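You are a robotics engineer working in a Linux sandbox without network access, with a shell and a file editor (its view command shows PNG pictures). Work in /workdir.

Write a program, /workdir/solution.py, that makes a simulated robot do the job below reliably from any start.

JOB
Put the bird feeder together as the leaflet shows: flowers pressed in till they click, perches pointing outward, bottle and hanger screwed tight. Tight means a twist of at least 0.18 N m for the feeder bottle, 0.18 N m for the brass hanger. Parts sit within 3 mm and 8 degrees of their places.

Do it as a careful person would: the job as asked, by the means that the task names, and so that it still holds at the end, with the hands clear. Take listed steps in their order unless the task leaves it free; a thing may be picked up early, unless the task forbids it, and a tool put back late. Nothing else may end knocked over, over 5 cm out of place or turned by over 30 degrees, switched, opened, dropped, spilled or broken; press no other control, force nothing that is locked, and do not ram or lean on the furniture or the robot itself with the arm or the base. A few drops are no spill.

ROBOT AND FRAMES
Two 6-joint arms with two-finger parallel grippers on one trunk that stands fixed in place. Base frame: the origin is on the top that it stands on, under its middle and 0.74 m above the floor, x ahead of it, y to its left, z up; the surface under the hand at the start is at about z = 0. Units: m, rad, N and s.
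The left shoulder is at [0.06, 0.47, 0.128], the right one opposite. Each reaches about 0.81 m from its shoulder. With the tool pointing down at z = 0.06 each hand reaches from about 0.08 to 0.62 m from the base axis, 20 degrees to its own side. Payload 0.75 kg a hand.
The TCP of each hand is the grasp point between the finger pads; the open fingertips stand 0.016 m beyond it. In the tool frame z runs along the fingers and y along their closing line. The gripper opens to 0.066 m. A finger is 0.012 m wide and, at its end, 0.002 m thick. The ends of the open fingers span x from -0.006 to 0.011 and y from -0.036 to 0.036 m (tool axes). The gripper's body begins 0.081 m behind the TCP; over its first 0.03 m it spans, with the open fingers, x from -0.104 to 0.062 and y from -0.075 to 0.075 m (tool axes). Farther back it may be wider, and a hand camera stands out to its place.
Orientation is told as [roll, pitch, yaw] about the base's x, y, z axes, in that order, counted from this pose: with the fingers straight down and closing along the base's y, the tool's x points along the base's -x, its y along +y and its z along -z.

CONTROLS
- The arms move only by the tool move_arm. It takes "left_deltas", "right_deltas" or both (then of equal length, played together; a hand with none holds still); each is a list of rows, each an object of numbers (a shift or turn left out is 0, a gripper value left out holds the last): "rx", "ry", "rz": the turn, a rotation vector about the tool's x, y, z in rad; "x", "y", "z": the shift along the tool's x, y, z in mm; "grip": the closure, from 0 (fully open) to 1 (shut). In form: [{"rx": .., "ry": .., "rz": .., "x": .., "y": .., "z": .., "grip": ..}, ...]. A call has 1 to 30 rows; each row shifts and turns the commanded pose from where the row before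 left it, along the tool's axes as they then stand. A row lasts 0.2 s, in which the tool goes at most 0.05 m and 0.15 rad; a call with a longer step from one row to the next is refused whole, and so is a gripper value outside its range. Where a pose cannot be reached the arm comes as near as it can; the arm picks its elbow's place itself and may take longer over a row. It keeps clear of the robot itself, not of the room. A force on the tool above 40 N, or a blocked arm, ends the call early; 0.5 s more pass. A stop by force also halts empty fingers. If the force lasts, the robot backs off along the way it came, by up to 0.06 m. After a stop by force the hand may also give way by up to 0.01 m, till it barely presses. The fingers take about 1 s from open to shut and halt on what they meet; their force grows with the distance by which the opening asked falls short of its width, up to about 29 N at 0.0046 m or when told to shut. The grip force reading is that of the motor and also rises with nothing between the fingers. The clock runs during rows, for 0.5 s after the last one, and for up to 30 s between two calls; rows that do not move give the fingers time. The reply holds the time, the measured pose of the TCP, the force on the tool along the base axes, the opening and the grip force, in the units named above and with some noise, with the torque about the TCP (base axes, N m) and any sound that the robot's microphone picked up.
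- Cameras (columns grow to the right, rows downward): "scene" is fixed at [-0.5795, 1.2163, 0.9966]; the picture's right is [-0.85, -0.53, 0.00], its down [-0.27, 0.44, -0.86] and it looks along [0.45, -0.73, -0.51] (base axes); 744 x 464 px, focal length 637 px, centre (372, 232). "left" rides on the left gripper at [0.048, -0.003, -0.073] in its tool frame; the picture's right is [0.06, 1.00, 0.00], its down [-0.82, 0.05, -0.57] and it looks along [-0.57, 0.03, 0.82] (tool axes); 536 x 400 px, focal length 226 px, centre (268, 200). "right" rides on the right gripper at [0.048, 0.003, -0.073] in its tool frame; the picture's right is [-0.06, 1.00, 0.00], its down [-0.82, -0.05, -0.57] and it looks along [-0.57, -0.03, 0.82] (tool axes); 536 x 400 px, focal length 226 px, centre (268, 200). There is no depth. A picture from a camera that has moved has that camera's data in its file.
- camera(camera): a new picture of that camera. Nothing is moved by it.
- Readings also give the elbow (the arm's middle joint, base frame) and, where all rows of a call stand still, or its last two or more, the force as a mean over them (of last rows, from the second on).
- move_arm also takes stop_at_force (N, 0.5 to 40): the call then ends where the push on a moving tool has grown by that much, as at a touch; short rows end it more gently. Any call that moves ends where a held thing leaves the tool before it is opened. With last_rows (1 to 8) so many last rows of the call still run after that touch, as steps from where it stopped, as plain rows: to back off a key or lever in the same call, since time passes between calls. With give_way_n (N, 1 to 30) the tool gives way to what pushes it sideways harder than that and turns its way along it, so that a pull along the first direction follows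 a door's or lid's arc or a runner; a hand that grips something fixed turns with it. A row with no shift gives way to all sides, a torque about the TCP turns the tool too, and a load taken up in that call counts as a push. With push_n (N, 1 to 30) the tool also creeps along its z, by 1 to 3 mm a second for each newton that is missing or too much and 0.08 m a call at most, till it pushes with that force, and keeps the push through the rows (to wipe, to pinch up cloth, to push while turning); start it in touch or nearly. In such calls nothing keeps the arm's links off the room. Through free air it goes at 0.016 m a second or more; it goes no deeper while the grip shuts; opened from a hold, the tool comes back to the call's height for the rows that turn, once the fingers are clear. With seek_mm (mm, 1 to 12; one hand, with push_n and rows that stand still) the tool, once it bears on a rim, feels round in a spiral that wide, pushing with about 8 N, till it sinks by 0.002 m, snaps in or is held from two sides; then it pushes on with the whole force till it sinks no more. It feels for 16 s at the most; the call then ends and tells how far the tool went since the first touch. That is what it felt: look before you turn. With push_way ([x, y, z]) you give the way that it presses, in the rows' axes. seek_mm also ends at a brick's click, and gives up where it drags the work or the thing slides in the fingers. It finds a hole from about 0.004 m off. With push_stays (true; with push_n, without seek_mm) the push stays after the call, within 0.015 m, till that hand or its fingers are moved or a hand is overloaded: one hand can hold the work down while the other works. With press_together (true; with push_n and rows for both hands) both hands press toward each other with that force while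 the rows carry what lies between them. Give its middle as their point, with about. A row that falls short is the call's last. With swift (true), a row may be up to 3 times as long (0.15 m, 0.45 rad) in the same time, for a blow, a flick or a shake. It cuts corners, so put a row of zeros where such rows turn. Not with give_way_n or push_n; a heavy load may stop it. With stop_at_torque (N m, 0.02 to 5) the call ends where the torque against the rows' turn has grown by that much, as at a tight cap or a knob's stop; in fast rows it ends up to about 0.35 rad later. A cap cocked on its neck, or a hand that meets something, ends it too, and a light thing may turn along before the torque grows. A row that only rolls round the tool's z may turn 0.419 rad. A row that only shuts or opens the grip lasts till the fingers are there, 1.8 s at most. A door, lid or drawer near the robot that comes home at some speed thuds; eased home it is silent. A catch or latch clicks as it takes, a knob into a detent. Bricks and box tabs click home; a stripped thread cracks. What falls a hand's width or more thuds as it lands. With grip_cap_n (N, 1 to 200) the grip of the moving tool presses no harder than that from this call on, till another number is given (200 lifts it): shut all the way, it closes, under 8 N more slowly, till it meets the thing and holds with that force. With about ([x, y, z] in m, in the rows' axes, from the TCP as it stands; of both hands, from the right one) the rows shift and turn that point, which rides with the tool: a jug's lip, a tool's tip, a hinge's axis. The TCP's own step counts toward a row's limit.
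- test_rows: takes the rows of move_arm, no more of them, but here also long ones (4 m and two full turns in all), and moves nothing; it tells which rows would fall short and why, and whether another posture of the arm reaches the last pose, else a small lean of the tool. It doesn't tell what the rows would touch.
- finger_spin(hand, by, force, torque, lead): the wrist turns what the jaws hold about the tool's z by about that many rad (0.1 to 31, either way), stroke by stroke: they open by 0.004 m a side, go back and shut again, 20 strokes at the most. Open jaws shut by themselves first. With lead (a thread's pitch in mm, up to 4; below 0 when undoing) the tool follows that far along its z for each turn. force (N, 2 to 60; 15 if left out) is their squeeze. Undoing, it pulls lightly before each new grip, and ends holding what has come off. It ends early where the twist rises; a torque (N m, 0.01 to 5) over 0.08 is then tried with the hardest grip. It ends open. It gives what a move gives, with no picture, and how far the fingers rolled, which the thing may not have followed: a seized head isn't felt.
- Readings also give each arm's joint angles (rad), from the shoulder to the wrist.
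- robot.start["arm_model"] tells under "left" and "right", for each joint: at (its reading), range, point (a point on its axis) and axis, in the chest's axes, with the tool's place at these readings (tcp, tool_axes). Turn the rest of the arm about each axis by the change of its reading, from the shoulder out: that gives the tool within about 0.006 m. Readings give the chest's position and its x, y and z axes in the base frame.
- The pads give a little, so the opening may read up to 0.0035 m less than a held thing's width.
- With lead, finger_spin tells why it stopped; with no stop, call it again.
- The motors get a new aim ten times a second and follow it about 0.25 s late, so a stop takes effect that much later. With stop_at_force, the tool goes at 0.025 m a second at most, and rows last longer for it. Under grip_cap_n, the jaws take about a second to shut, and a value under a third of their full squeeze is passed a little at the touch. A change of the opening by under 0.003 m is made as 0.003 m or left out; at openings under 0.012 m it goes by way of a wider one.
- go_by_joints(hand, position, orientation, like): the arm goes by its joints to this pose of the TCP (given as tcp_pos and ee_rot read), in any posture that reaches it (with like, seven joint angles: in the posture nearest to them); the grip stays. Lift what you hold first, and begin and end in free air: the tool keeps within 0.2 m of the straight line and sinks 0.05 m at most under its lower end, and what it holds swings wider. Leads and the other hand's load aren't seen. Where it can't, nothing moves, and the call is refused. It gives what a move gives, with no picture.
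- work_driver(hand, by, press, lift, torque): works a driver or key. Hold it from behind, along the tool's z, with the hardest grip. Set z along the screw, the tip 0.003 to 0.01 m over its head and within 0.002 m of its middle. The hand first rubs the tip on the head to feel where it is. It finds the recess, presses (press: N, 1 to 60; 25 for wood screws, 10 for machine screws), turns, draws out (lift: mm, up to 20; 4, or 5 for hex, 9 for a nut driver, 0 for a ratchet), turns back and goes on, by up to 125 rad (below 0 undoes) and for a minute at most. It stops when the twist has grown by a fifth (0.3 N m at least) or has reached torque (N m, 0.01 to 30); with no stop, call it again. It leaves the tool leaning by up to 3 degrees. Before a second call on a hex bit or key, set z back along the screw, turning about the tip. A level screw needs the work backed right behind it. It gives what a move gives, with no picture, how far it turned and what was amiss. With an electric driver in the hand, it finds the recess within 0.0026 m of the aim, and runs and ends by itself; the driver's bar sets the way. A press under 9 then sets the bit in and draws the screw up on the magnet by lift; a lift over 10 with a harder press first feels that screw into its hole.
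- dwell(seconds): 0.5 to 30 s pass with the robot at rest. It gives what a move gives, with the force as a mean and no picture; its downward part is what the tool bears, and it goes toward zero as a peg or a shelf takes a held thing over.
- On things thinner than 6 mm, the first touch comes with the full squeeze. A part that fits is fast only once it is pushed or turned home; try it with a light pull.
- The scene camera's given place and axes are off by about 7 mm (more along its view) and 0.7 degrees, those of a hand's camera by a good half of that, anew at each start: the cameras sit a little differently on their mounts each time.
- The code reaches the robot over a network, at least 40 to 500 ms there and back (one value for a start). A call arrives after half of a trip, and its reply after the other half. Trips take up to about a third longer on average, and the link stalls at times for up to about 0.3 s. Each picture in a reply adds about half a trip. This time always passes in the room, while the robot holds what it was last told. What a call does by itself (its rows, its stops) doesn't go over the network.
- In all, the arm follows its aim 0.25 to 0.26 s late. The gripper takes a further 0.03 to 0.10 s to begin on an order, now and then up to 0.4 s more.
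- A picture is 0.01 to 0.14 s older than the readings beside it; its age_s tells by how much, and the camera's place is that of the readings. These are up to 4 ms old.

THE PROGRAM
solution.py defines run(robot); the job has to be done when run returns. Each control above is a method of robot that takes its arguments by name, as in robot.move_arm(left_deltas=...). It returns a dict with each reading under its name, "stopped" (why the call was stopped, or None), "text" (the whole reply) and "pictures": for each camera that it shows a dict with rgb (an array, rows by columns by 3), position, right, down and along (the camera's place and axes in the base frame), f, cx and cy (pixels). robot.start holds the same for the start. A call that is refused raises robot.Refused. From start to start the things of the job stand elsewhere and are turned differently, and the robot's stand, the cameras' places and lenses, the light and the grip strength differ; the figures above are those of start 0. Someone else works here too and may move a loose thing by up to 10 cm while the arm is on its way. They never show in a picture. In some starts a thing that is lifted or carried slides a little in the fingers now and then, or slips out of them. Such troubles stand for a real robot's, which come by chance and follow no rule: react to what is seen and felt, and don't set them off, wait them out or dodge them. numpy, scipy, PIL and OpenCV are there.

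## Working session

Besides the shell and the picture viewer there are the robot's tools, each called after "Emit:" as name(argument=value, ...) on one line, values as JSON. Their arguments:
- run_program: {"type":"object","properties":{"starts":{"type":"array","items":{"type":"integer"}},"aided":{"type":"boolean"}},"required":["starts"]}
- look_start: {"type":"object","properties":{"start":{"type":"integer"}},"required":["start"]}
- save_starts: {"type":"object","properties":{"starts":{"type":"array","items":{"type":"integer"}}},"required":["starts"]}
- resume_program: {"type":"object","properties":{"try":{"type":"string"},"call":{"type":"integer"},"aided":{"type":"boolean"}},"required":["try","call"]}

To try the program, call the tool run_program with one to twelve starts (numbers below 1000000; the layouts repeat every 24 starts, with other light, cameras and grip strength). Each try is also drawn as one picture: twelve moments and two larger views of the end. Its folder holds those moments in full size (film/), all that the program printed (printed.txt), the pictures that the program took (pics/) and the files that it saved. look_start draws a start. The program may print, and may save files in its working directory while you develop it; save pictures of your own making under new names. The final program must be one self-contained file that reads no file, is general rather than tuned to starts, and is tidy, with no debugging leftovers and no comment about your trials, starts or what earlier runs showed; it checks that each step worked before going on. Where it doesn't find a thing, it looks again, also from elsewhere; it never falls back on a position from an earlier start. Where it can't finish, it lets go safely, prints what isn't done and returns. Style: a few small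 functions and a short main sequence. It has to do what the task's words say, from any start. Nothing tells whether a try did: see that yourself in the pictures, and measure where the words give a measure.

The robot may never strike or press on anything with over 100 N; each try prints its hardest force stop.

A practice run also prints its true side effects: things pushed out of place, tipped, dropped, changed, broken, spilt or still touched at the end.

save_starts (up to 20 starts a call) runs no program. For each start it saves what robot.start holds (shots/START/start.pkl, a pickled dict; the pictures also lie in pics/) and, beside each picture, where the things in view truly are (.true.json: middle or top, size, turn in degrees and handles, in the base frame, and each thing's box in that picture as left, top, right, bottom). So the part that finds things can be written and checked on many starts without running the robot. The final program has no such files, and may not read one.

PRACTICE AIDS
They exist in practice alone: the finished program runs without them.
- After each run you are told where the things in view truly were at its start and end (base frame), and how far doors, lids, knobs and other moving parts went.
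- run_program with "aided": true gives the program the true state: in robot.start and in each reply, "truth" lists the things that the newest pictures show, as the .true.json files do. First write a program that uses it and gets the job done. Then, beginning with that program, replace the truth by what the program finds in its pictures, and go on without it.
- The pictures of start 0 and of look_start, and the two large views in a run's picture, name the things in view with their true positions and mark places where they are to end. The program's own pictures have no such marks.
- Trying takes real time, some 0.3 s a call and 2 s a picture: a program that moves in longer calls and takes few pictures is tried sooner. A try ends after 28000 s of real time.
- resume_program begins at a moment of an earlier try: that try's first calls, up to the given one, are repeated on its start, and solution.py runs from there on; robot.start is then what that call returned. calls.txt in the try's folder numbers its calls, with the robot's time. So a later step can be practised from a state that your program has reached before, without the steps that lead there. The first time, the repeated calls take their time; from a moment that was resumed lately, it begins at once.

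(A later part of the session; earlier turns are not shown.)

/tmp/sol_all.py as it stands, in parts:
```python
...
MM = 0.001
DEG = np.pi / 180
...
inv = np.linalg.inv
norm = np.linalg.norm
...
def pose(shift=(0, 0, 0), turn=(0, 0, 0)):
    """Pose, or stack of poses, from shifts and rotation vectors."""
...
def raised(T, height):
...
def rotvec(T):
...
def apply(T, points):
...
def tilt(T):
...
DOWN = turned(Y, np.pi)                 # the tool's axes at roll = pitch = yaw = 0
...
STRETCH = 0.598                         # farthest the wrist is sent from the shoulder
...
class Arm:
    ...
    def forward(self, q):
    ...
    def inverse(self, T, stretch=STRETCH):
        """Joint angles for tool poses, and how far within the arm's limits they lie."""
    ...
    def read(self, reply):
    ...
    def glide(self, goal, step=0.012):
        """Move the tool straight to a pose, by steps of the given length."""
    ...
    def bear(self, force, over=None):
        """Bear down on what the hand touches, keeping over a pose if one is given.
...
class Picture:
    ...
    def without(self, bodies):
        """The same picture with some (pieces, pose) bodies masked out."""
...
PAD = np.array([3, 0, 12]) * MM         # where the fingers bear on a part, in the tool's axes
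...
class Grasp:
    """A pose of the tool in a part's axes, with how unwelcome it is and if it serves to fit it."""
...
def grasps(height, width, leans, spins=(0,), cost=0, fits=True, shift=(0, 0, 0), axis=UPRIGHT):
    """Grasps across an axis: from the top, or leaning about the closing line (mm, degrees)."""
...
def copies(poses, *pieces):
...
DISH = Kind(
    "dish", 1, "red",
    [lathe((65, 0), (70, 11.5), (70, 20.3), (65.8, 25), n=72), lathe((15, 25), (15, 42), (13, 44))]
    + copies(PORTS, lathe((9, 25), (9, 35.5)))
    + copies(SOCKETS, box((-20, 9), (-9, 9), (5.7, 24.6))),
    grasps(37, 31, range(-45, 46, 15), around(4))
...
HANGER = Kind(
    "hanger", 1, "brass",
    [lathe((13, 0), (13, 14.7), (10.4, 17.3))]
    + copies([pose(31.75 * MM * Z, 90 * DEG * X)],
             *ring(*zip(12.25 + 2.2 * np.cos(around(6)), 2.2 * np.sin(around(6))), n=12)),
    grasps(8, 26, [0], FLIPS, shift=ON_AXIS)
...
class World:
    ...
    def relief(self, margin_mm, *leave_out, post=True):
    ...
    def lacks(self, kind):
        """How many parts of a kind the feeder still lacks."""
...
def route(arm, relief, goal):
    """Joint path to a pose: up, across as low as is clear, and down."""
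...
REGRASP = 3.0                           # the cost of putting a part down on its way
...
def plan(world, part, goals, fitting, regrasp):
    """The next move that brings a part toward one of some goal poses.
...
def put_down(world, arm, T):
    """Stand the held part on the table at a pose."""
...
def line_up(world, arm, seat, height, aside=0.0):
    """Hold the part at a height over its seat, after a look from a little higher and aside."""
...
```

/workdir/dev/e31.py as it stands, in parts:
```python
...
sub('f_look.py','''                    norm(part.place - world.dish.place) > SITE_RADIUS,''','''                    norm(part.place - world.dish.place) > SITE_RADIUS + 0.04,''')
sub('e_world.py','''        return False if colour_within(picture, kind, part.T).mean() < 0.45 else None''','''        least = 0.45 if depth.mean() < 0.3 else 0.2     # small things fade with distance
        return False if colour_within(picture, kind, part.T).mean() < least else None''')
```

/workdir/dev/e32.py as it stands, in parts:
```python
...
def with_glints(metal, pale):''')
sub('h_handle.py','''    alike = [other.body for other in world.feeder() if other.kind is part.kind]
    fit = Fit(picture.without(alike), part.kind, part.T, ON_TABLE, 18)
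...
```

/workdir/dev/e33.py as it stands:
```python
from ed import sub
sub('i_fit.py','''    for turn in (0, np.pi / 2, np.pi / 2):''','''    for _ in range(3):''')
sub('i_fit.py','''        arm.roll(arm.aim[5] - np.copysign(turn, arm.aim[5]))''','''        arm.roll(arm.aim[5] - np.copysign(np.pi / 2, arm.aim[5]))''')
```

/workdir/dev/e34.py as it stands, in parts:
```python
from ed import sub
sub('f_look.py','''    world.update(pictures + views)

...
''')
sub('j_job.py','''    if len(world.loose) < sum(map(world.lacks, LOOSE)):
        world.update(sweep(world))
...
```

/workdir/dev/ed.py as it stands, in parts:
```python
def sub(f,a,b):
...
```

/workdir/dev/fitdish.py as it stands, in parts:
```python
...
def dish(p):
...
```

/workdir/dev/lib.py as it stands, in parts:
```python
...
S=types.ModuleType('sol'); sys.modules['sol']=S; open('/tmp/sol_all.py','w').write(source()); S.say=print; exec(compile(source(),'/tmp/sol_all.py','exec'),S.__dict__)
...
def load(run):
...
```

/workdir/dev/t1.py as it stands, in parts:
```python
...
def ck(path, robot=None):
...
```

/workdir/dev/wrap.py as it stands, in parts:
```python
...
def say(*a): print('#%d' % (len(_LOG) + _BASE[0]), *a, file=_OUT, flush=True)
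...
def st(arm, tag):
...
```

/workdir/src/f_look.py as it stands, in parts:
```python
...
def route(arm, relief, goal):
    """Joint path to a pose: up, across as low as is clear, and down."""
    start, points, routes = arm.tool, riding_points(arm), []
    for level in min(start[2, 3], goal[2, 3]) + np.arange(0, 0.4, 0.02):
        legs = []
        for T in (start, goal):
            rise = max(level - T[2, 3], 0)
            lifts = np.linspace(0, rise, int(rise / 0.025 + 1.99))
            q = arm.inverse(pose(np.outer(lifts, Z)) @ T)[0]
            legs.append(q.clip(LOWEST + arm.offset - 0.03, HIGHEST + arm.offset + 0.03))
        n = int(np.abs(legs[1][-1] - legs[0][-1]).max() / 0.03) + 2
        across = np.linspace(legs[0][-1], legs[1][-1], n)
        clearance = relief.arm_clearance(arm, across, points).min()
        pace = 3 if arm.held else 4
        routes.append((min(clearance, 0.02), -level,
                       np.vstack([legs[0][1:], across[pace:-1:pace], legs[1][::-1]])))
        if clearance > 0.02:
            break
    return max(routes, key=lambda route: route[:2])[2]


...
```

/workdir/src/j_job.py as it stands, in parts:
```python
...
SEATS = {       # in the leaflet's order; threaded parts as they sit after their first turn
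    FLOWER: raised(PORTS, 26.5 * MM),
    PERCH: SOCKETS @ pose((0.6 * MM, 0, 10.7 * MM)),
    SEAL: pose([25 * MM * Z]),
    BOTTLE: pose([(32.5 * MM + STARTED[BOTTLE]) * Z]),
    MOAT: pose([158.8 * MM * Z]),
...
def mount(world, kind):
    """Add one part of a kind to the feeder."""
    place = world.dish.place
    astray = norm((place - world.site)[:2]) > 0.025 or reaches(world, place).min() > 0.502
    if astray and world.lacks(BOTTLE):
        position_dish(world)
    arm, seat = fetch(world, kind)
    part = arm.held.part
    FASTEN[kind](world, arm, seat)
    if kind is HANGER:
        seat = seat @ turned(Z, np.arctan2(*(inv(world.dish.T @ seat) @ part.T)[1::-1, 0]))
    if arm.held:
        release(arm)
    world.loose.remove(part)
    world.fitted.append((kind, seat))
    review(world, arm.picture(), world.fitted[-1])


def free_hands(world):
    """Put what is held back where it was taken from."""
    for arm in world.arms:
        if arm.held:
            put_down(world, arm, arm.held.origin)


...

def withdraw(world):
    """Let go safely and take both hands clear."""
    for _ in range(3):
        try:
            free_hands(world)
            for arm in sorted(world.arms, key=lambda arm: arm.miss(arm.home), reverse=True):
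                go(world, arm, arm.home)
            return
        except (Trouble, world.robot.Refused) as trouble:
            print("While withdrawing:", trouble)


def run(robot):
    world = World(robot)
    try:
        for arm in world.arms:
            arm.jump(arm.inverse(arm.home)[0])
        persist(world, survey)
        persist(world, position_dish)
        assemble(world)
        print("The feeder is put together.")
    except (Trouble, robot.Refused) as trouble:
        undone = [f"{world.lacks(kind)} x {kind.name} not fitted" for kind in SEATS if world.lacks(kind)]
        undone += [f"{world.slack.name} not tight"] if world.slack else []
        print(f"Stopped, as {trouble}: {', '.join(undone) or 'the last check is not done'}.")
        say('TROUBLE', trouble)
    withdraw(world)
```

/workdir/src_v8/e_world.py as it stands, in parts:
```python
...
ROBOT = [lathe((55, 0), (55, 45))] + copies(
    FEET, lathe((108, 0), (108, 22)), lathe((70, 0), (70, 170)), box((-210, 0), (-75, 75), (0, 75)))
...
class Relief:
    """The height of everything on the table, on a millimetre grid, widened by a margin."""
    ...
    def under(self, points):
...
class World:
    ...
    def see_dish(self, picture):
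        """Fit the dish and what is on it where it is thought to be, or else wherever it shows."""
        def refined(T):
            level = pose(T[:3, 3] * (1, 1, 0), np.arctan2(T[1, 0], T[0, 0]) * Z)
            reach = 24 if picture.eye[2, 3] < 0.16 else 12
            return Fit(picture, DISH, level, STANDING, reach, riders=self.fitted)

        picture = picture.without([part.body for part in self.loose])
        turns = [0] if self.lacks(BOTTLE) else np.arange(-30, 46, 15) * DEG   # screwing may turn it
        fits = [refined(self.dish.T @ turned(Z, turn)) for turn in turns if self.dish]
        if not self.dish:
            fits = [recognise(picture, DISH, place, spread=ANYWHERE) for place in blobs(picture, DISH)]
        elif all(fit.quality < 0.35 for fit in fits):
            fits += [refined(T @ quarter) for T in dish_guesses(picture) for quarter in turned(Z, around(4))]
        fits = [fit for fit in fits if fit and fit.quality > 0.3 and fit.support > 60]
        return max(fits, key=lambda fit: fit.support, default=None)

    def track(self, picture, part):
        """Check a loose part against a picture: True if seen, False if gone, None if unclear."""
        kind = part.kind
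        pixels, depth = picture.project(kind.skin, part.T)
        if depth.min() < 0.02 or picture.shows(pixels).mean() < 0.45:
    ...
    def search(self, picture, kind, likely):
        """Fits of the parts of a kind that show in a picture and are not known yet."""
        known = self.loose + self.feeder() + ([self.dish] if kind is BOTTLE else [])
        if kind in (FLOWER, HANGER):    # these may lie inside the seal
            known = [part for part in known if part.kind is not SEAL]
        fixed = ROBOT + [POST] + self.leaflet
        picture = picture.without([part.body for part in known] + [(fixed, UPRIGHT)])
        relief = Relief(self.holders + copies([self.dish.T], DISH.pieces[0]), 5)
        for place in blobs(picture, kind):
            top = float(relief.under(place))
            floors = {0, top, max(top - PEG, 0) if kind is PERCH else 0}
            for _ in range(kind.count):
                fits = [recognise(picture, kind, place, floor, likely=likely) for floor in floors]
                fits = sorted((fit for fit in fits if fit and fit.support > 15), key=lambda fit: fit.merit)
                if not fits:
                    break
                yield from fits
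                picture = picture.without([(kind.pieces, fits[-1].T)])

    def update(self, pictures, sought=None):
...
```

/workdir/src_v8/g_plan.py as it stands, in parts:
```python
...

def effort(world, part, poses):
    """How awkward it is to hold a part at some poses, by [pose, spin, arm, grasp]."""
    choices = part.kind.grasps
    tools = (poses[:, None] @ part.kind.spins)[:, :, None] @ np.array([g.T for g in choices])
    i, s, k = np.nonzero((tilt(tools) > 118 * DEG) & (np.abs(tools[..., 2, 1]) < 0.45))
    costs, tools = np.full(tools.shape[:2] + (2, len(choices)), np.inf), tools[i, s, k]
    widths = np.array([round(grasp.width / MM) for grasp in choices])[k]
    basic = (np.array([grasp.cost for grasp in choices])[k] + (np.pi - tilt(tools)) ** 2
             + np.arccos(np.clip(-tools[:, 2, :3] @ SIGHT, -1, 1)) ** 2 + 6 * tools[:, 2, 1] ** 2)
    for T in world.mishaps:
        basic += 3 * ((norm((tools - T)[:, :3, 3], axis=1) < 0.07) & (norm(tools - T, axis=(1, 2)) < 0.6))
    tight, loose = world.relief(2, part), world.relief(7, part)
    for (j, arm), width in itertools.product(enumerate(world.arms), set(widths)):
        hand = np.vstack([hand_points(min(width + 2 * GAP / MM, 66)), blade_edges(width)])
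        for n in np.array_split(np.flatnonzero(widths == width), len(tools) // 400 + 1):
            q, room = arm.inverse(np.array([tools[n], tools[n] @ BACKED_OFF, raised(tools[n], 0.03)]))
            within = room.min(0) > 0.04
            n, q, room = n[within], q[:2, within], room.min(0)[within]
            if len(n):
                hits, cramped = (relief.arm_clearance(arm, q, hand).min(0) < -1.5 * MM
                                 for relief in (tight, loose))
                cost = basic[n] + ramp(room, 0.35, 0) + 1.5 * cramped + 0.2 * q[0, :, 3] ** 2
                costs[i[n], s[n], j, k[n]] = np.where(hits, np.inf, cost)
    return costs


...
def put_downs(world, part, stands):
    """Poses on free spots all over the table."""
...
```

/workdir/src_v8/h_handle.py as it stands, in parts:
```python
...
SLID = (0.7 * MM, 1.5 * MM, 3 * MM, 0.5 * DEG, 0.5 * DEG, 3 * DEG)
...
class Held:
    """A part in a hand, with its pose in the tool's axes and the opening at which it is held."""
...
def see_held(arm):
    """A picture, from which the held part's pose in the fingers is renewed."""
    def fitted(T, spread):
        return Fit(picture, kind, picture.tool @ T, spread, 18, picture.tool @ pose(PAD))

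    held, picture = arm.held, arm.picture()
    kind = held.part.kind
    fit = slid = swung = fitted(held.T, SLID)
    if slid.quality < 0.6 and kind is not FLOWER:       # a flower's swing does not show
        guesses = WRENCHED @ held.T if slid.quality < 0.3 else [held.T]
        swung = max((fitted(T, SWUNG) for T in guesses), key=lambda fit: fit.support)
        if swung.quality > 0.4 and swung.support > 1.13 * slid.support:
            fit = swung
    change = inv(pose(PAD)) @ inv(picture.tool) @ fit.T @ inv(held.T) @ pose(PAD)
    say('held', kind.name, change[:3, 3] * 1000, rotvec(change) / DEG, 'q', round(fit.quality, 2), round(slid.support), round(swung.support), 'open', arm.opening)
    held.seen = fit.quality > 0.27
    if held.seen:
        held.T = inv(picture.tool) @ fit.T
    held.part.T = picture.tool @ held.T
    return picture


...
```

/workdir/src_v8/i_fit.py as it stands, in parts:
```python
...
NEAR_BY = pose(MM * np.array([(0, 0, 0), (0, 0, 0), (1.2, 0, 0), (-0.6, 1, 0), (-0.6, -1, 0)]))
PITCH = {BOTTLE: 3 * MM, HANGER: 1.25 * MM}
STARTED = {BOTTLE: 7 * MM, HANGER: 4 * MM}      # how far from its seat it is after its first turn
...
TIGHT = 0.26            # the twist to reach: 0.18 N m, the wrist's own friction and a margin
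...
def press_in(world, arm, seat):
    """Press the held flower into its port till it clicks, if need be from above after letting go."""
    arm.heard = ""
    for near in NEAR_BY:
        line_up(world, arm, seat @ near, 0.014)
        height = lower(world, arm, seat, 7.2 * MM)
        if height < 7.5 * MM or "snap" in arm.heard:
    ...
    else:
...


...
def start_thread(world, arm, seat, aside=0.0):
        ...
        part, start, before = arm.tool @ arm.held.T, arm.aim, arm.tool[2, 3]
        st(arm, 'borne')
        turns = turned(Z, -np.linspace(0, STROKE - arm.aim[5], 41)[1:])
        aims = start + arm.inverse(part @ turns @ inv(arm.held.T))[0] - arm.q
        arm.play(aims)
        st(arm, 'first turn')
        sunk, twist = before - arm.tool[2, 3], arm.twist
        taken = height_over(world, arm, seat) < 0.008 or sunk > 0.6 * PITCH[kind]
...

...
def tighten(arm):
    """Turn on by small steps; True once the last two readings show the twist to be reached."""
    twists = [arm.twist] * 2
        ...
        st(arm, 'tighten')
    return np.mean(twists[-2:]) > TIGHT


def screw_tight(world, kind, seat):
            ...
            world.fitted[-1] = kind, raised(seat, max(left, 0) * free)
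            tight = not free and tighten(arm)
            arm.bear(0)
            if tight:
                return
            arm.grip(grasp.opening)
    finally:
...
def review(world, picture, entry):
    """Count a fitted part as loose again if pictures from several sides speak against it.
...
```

```bash
cd /workdir/dev; cat ed.py; python - <<'E'
from ed import sub
sub('f_look.py','''            q = arm.inverse(pose(np.outer(lifts, Z)) @ T)[0]
''','''            stretch = STRETCH - np.minimum(0.3 * lifts, 0.013)  # a straight arm feels false forces
            q = arm.inverse(pose(np.outer(lifts, Z)) @ T, stretch)[0]
''')
sub('e_world.py','''        relief = Relief(self.holders + copies([self.dish.T], DISH.pieces[0]), 5)
''','''        relief = Relief(self.holders + copies([self.dish.T], DISH.pieces[0]), 5)
        robot = Relief(ROBOT, 3)
''')
sub('e_world.py','''                fits = sorted((fit for fit in fits if fit and fit.support > 15), key=lambda fit: fit.merit)
                if not fits:
                    break
                yield from fits
                picture = picture.without([(kind.pieces, fits[-1].T)])
''','''                fits = [fit for fit in fits
                        if fit and fit.support > 15 and not robot.under(apply(fit.T, kind.centre))]
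                if not fits:
                    break
                yield from fits
                picture = picture.without([(kind.pieces, max(fits, key=lambda fit: fit.merit).T)])
''')
sub('g_plan.py','''def effort(world, part, poses):
    """How awkward it is to hold a part at some poses, by [pose, spin, arm, grasp]."""
    choices = part.kind.grasps
''','''def effort(world, part, poses, choices=None):
    """How awkward it is to hold a part at some poses, by [pose, spin, arm, grasp]."""
    choices = choices or part.kind.grasps
''')
sub('j_job.py','''    """Put what is held back where it was taken from."""
    for arm in world.arms:
        if arm.held:
            put_down(world, arm, arm.held.origin)
''','''    """Put down what is held, as near as may be to where it was taken from."""
    for j, arm in enumerate(world.arms):
        if held := arm.held:
            spots = np.concatenate([[held.origin], put_downs(world, held.part, [held.origin])])
            costs = effort(world, held.part, spots, [Grasp(inv(held.T), held.width, 0, False)])[..., j, 0]
            costs += 10 * norm((spots - held.origin)[:, :3, 3:], axis=1)
            i, s = np.unravel_index(costs.argmin(), costs.shape)
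            say('free hands', i, s, costs[i, s], costs[0, 0], spots[i][:3, 3] * 1000)
            put_down(world, arm, spots[i] @ held.part.kind.spins[s])
''')
sub('i_fit.py','''    for near in NEAR_BY:
        line_up(world, arm, seat @ near, 0.015, aside)
''','''    for nth, near in enumerate([*NEAR_BY, *NEAR_BY[:2]]):
        line_up(world, arm, seat @ near, 0.015, aside)
''')
sub('i_fit.py','''        st(arm, 'borne')
''','''        st(arm, 'borne')
        say('borne height', (part - world.dish.T @ seat)[2, 3] * 1000)
        if nth < 4 and (part - world.dish.T @ seat)[2, 3] > STARTED[kind] + PITCH[kind] + 0.7 * MM:
            arm.glide(raised(arm.tool, 0.012), 0.003)       # on the thread's tip it might keel over
            continue
''')
E
cat t39.py; cat plantest.py | head -40; cat lib.py | head -60
```

```text
def sub(f,a,b):
    f='/workdir/src/'+f; s=open(f).read(); assert s.count(a)==1,(f,a,s.count(a)); open(f,'w').write(s.replace(a,b))
# survey regression: per run, parts found vs truth
from t16 import *
import json,glob
for run in sys.argv[1:]:
    w,P=quick(run); t=time.process_time(); w.update(P); t=time.process_time()-t
    tr=[x for f in glob.glob('../shots/%d/pics/*.true.json'%(int(run.split('start')[1])%24)) for x in json.load(open(f))['things']]
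    out=[]
    for p in w.loose:
        c=[(norm(np.array(x['centre'])[:2]-p.place[:2]),x) for x in tr if p.kind.name in x['name'] and 'holder' not in x['name']]
        if not c: out.append('%s?%.1f'%(p.kind.name[0],p.votes)); continue
        e,x=min(c,key=lambda c:c[0])
        out.append('%s%.1f%s'%(p.kind.name[0],p.votes,'<<e%.0f,t%.0f/%.0f>>'%(e*1000,tilt(p.T)/DEG,x['tilt']) if e>.005 or abs(tilt(p.T)/DEG-x['tilt'])>10 else ''))
    print(run,'cpu %.0f'%t,len(w.loose),' '.join(out),flush=True)
import sys; sys.path.insert(0,'/workdir/dev')
from lib import *; from sol import *
import time
def show(w,p,goals,fit):
    t=time.process_time()
    try:
        a,g,T,i=plan(w,p,goals,fit,REGRASP); tool=p.T@g.T
        print(' ',p.kind.name,(p.place*1000).round()[:2],'t%.0f'%(tilt(p.T)/DEG),a.name,'tilt %.0f -> %.0f'%(180-tilt(tool)/DEG,180-tilt(T@g.T)/DEG),i,(T[:3,3]*1000).round(),'t%.0f'%(tilt(T)/DEG),'cpu %.1f'%(time.process_time()-t)); return T
    except Blocked as e: print(' ',e,(p.place*1000).round(),'t%.0f'%(tilt(p.T)/DEG),effort(w,p,p.T[None]).min(),effort(w,p,goals).min())
for s in map(int,sys.argv[1:]):
    if not os.path.exists(f'/tmp/loose{s}.pkl'):
        w,P=prepared(s); w.update(P); pickle.dump([(p.kind.name,p.T,p.support) for p in w.loose],open(f'/tmp/loose{s}.pkl','wb'))
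    w,P=prepared(s); w.loose=[Part(getattr(S,n.upper()),T,su) for n,T,su in pickle.load(open(f'/tmp/loose{s}.pkl','rb'))]
    w.site,way=choose_site(w); print('==',s,w.dish.place,w.site,[p.kind.name for p in way])
    for p in way: 
        T=show(w,p,put_downs(w,p,[p.T]),False)
        if T is not None: p.T=T
    T=show(w,w.dish,pose(w.site)@turned(Z,around(12)),True); w.dish.T=T
    for k in (FLOWER,PERCH,SEAL,BOTTLE,MOAT,HANGER):
        for p in [p for p in w.loose if p.kind is k]:
            for _ in range(4):
                T=show(w,p,w.dish.T@SEATS[k],True)
                if T is None or norm((T-w.dish.T)[:2,3])<.09: break
                p.T=T if k not in (HANGER,FLOWER) else k.grounded(UPRIGHT,apply(T,k.centre)) if k is FLOWER or tilt(T)<1 else T
            w.loose.remove(p)
        for T in SEATS[k][:k.count]: w.fitted.append((k,T))
import glob,pickle,sys,os,cv2,numpy as np,types
cv2.setNumThreads(1)
np.set_printoptions(precision=3,suppress=True,linewidth=220)
sys.path.insert(0,'/workdir/dev')
from view import grid,crop
def source(): return ''.join(open(f).read() for f in sorted(glob.glob(os.environ.get('SRC','/workdir/src')+'/*.py')))
S=types.ModuleType('sol'); sys.modules['sol']=S; open('/tmp/sol_all.py','w').write(source()); S.say=print; exec(compile(source(),'/tmp/sol_all.py','exec'),S.__dict__)
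def draw(pic,items,s=2,gamma=0.8,hidden=True):
    im=cv2.resize((255*(pic.rgb/255.)**gamma).astype(np.uint8),None,fx=s,fy=s,interpolation=cv2.INTER_CUBIC)
    if hidden:
        cs=cv2.findContours(cv2.resize(pic.hidden,None,fx=s,fy=s,interpolation=cv2.INTER_NEAREST),cv2.RETR_LIST,cv2.CHAIN_APPROX_SIMPLE)[0]; cv2.drawContours(im,cs,-1,(255,0,255),1)
    for kind,T in items:
        for c,P,N in pic.expected_edges(kind,T):
            for u in (pic.project(P,T)[0]+.5)*s-.5:
                if abs(u).max()<1e4: cv2.circle(im,(int(round(u[0])),int(round(u[1]))),1 if s>1 else 0,(0,255,255) if c==kind.colour else (255,255,255),-1)
    return im
def unpack(d):
    if isinstance(d,dict) and d.get('pictures'):
        for p in d['pictures'].values():
            if p['rgb'].ndim<3: p['rgb']=cv2.imdecode(p['rgb'],1)
    return d
def load(run):
    st,L=pickle.load(open(f'/workdir/runs/{run}/rec.pkl','rb')); return unpack(st),[(n,k,unpack(d)) for n,k,d in L]
class End(BaseException): pass
class Replay:
    class Refused(Exception): pass
    def __init__(s,run): s.start,s.L=load(run); s.i=0
    def __getattr__(s,n):
        def g(**k):
            if s.i>=len(s.L) or s.L[s.i][0]!=n: raise End(s.i)
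            d=s.L[s.i][2]; s.i+=1
            if isinstance(d,str): raise s.Refused(d)
            return d
        return g
class Dry:
    """kinematic stand-in that returns the start pictures"""
    class Refused(Exception): pass
    def __init__(s,start):
        s.start=start; s.d=dict(start,stopped=None); s.T={h:S.pose(start[h+'_tcp_pos'],S.Rotation.from_euler('xyz',start[h+'_ee_rot']).as_rotvec())@S.DOWN for h in('left','right')}; s.n=0
    def out(s):
        for h,T in s.T.items(): s.d[h+'_tcp_pos']=T[:3,3].tolist(); s.d[h+'_ee_rot']=S.Rotation.from_matrix((T@S.DOWN)[:3,:3]).as_euler('xyz').tolist()
        return dict(s.d)
    def move_arm(s,**k):
        for h in s.T:
            for r in k.get(h+'_deltas',[]):
                t=np.array([r.get(a,0) for a in 'xyz'])/1000; v=[r.get('r'+a,0) for a in 'xyz']; assert np.linalg.norm(t)<=.05 and np.linalg.norm(v)<=.15,(t,v)
                s.T[h]=s.T[h]@S.pose(t,v); s.n+=1
        return s.out()
    def go_by_joints(s,hand,position,orientation,like): s.T[hand]=S.pose(position,S.Rotation.from_euler('xyz',orientation).as_rotvec())@S.DOWN; return s.out()
    def camera(s,camera): return s.start
import json
def truth(s):
    th=[]
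    for c in ['scene','left','right']:
        for t in json.load(open(f'/workdir/shots/{s%24}/pics/000_{c}.true.json'))['things']:
            if not any(t['name']==u['name'] and t['centre']==u['centre'] for u in th): th.append(t)
    return th
def pictures_of(run,n=None):
    r=Replay(run); w=S.World(r); P=[]
    for name,k,d in r.L:
```

```bash
cd /workdir/dev; python - <<'E'
from ed import sub
sub('i_fit.py','''    """Turn on by small steps; True once the last two readings show the twist to be reached."""''',
'''    """Turn on by small steps till it is tight; gives the mean twist of the last two readings."""''')
sub('i_fit.py','''    return np.mean(twists[-2:]) > TIGHT
''','''    return np.mean(twists[-2:])
''')
sub('i_fit.py','''            tight = not free and tighten(arm)
            arm.bear(0)
            if tight:
                return
''','''            twist = 0 if free else tighten(arm)
            arm.bear(0)
            if twist > TIGHT:
                print(f"The {kind.name} is tight, at a twist of {twist:.2f} N m.")
                return
''')
sub('j_job.py','''    review(world, arm.picture(), world.fitted[-1])
''','''    review(world, arm.picture(), world.fitted[-1])
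    print(f"{kind.name.capitalize()} {kind.count - world.lacks(kind)} of {kind.count} is on.")
''')
sub('j_job.py','''    except (Trouble, robot.Refused) as trouble:
        undone = [f"{world.lacks(kind)} x {kind.name} not fitted" for kind in SEATS if world.lacks(kind)]
        undone += [f"{world.slack.name} not tight"] if world.slack else []
        print(f"Stopped, as {trouble}: {', '.join(undone) or 'the last check is not done'}.")
        say('TROUBLE', trouble)
''','''    except Exception as trouble:        # whatever stops the job, the hands let go safely
        print(f"Stopped: {trouble}. Not done: {left_undone(world)}.")
        say('TROUBLE', trouble, __import__('traceback').format_exc())
''')
sub('j_job.py','''def withdraw(world):''','''def left_undone(world):
    steps = [f"tightening the {world.slack.name}"] if world.slack else []
    steps += [f"fitting {world.lacks(kind)} x {kind.name}" for kind in SEATS if world.lacks(kind)]
    return ", ".join(steps) or "the last check of the perches"


def withdraw(world):''')
sub('h_handle.py','''    fit = slid = swung = fitted(held.T, SLID)
''','''    fit = slid = fitted(held.T, SLID)
''')
sub('h_handle.py','''    change = inv(pose(PAD)) @ inv(picture.tool) @ fit.T @ inv(held.T) @ pose(PAD)
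    say('held', kind.name, change[:3, 3] * 1000, rotvec(change) / DEG, 'q', round(fit.quality, 2), round(slid.support), round(swung.support), 'open', arm.opening)
''','''    say('held', kind.name, (change := inv(pose(PAD)) @ inv(picture.tool) @ fit.T @ inv(held.T) @ pose(PAD))[:3, 3] * 1000, rotvec(change) / DEG, 'q', round(fit.quality, 2), round(slid.support), round(fit.support), 'open', arm.opening)
''')
E
cat > t43.py <<'E'
from t1 import *
import time
for run,name in (('031_start131','hanger0'),('031_start125','perch1'),('031_start120','bottle0'),('031_start120','flower0'),('031_start120','seal0'),('031_start120','moat0')):
    c,(w,)=ck(f'{run}/ck_{name}.pkl')
    kind=getattr(S,name[:-1].upper()); p=[p for p in w.loose if p.kind is kind][0]
    if kind is HANGER: p.T=pose((.087,-.0995,0))
    arm,g,T,goal=plan(w,p,w.dish.T@SEATS[kind],True,REGRASP)
    S.put_down=lambda w,arm,T: print('  put',T[:3,3]*1000,'room',arm.inverse(T@inv(arm.held.T))[1], 'tilt',180-tilt(T@inv(arm.held.T))/DEG)
    for sw in (0,22,-22):
        arm.held=Held(p,pose(PAD,np.radians([0,sw,0]))@pose(-PAD)@inv(g.T),g.width)
        t=time.time(); free_hands(w); print(name,arm.name,sw,'%.1f s'%(time.time()-t))
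    arm.held=None
# route
c,(w,)=ck('031_start125/ck_perch1.pkl'); st,L=load('031_start125'); arm=w.arms[0]; arm.read(L[281][2])
path=route(arm,w.relief(10),pose((.25,.1,.08))@DOWN)
print(np.c_[arm.forward(path)[:,:3,3]*1000,path[:,2]])
# dish in hand
c,(w,)=ck('031_start125/ck_flower0.pkl'); p=w.dish; arm=w.arms[0]; arm.held=Held(p,inv(DISH.grasps[3].T),.031); free_hands(w)
E
python t43.py
```

```text
free hands 0 0 0.8785485357535784 0.8785485357535784 [ 87.  -99.5   0. ]
  put [ 87.  -99.5   0. ] room 0.20517108478528168 tilt 0.0
hanger0 left 0 0.1 s
free hands 80 0 3.839432970989696 inf [100. 190.   0.]
  put [100. 190.   0.] room 0.5713916118935596 tilt 22.0
hanger0 left 22 0.1 s
free hands 2 0 0.3331815359677015 1.048440688723862 [100. -95.   0.]
  put [100. -95.   0.] room 0.3838830186449127 tilt 21.99999999999997
hanger0 left -22 0.1 s
free hands 0 0 2.0371975024442603 2.0371975024442603 [481.482 -80.658   0.917]
  put [481.482 -80.658   0.917] room 0.46288457403377314 tilt 40.04596059673909
perch1 right 0 0.1 s
free hands 0 0 inf inf [481.482 -80.658   0.917]
  put [481.482 -80.658   0.917] room 0.39074914308245856 tilt 62.03954277020547
perch1 right 22 0.1 s
free hands 0 0 0.7717102692293392 0.7717102692293392 [481.482 -80.658   0.917]
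  put [481.482 -80.658   0.917] room 0.4168182098090637 tilt 18.064251251384547
perch1 right -22 0.1 s
free hands 0 0 1.2961964843334146 1.2961964843334146 [412.083 440.092  26.228]
  put [412.083 440.092  26.228] room 0.5530104291136442 tilt 29.046653594848493
bottle0 left 0 0.1 s
free hands 0 0 2.7919247628698667 2.7919247628698667 [412.083 440.092  26.228]
  put [412.083 440.092  26.228] room 0.390026631934171 tilt 51.04665359434483
bottle0 left 22 0.1 s
free hands 0 0 0.39929480425768205 0.39929480425768205 [412.083 440.092  26.228]
  put [412.083 440.092  26.228] room 0.772213945381091 tilt 7.046653598041331
bottle0 left -22 0.1 s
free hands 0 0 0.12724800175923837 0.12724800175923837 [260.393 150.383  -0.303]
  put [260.393 150.383  -0.303] room 0.7538910549886838 tilt 13.963842370493012
flower0 left 0 0.1 s
free hands 0 10 0.36240988594338236 0.4254351669003751 [260.393 150.383  -0.303]
  put [260.393 150.383  -0.303] room 0.47349137893402515 tilt 5.658668994869373
flower0 left 22 0.1 s
free hands 0 22 0.4334148629238602 0.7548001404353968 [260.393 150.383  -0.303]
  put [260.393 150.383  -0.303] room 0.5366634652410454 tilt 35.65542633825129
flower0 left -22 0.1 s
free hands 0 0 0.20987684427311437 0.20987684427311437 [376.783 235.72   -0.846]
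  put [376.783 235.72   -0.846] room 0.7089811102996766 tilt 2.28153028878495
seal0 left 0 0.1 s
free hands 1 0 0.9287088345395916 inf [370.044 235.163   0.955]
  put [370.044 235.163   0.955] room 0.6490052262997562 tilt 19.733977954397773
seal0 left 22 0.1 s
free hands 0 12 0.18386731959424094 inf [376.783 235.72   -0.846]
  put [376.783 235.72   -0.846] room 0.6545243998755204 tilt 19.733977954397716
seal0 left -22 0.1 s
free hands 0 0 0.1285607650884425 0.1285607650884425 [398.739 117.451  -0.572]
  put [398.739 117.451  -0.572] room 0.3830486525952479 tilt 15.011798198460667
moat0 left 0 0.1 s
free hands 0 2 0.3946195495022858 0.39537787700552784 [398.739 117.451  -0.572]
  put [398.739 117.451  -0.572] room 0.6385306539559394 tilt 7.006321958319916
moat0 left 22 0.1 s
free hands 0 8 0.5248937439602674 inf [398.739 117.451  -0.572]
  put [398.739 117.451  -0.572] room 0.43748222914659773 tilt 36.965669300763494
moat0 left -22 0.1 s
[[460.661 -74.174  57.989   0.624]
 [456.412 -66.222  76.35    0.709]
 [454.224 -62.127  95.021   0.722]
 [448.322 -58.263  94.971   0.757]
 [442.256 -54.201  94.944   0.792]
 [436.03  -49.943  94.939   0.827]
 [429.647 -45.494  94.955   0.862]
 [423.111 -40.857  94.991   0.897]
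 [416.427 -36.035  95.045   0.932]
 [409.599 -31.033  95.118   0.967]
 [402.631 -25.855  95.207   1.002]
 [395.528 -20.504  95.311   1.037]
 [388.293 -14.985  95.429   1.072]
 [380.933  -9.302  95.561   1.107]
 [373.451  -3.459  95.704   1.142]
 [365.853   2.538  95.856   1.177]
 [358.142   8.685  96.018   1.212]
 [350.324  14.978  96.186   1.247]
 [342.404  21.412  96.361   1.282]
 [334.387  27.981  96.539   1.317]
 [326.278  34.681  96.719   1.352]
 [318.081  41.506  96.901   1.387]
 [309.803  48.452  97.081   1.422]
 [301.448  55.514  97.259   1.457]
 [293.021  62.685  97.432   1.492]
 [284.528  69.961  97.598   1.527]
 [275.974  77.335  97.756   1.562]
 [267.365  84.804  97.905   1.597]
 [258.705  92.361  98.04    1.632]
 [250.    100.     98.162   1.667]
 [250.    100.     80.      1.699]]
free hands 0 0 0.24736152294889188 0.24736152294889188 [229.258  58.583   0.143]
  put [229.258  58.583   0.143] room 0.4464391619580068 tilt 0.2042540345758539
```

```bash
cd /workdir; cat mk.sh; cat > final.sh <<'E'
#!/bin/bash
# builds the final file: the sources without their debug lines
cat src/*.py | grep -v "^\s*\(say\|st\|checkpoint\)(" > ${1:-solution.py}
python -c "import ast,sys; ast.parse(open('${1:-solution.py}').read())" && wc -l ${1:-solution.py}
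E
chmod +x final.sh; ./final.sh /tmp/final.py; grep -n "say(\|checkpoint\| st(" /tmp/final.py; awk 'length>108' /tmp/final.py; python -m pyflakes /tmp/final.py 2>&1 | head; cp -r src src_v9; ./mk.sh
```

```text
#!/bin/bash
# mk.sh [probe...]: solution.py = sources + development wrapper
cd /workdir; cat src/*.py dev/wrap.py "$@" > solution.py; python -m py_compile solution.py
1927 /tmp/final.py
            fits += [refined(T @ quarter) for T in dish_guesses(picture) for quarter in turned(Z, around(4))]
python3.13: No module named pyflakes
```

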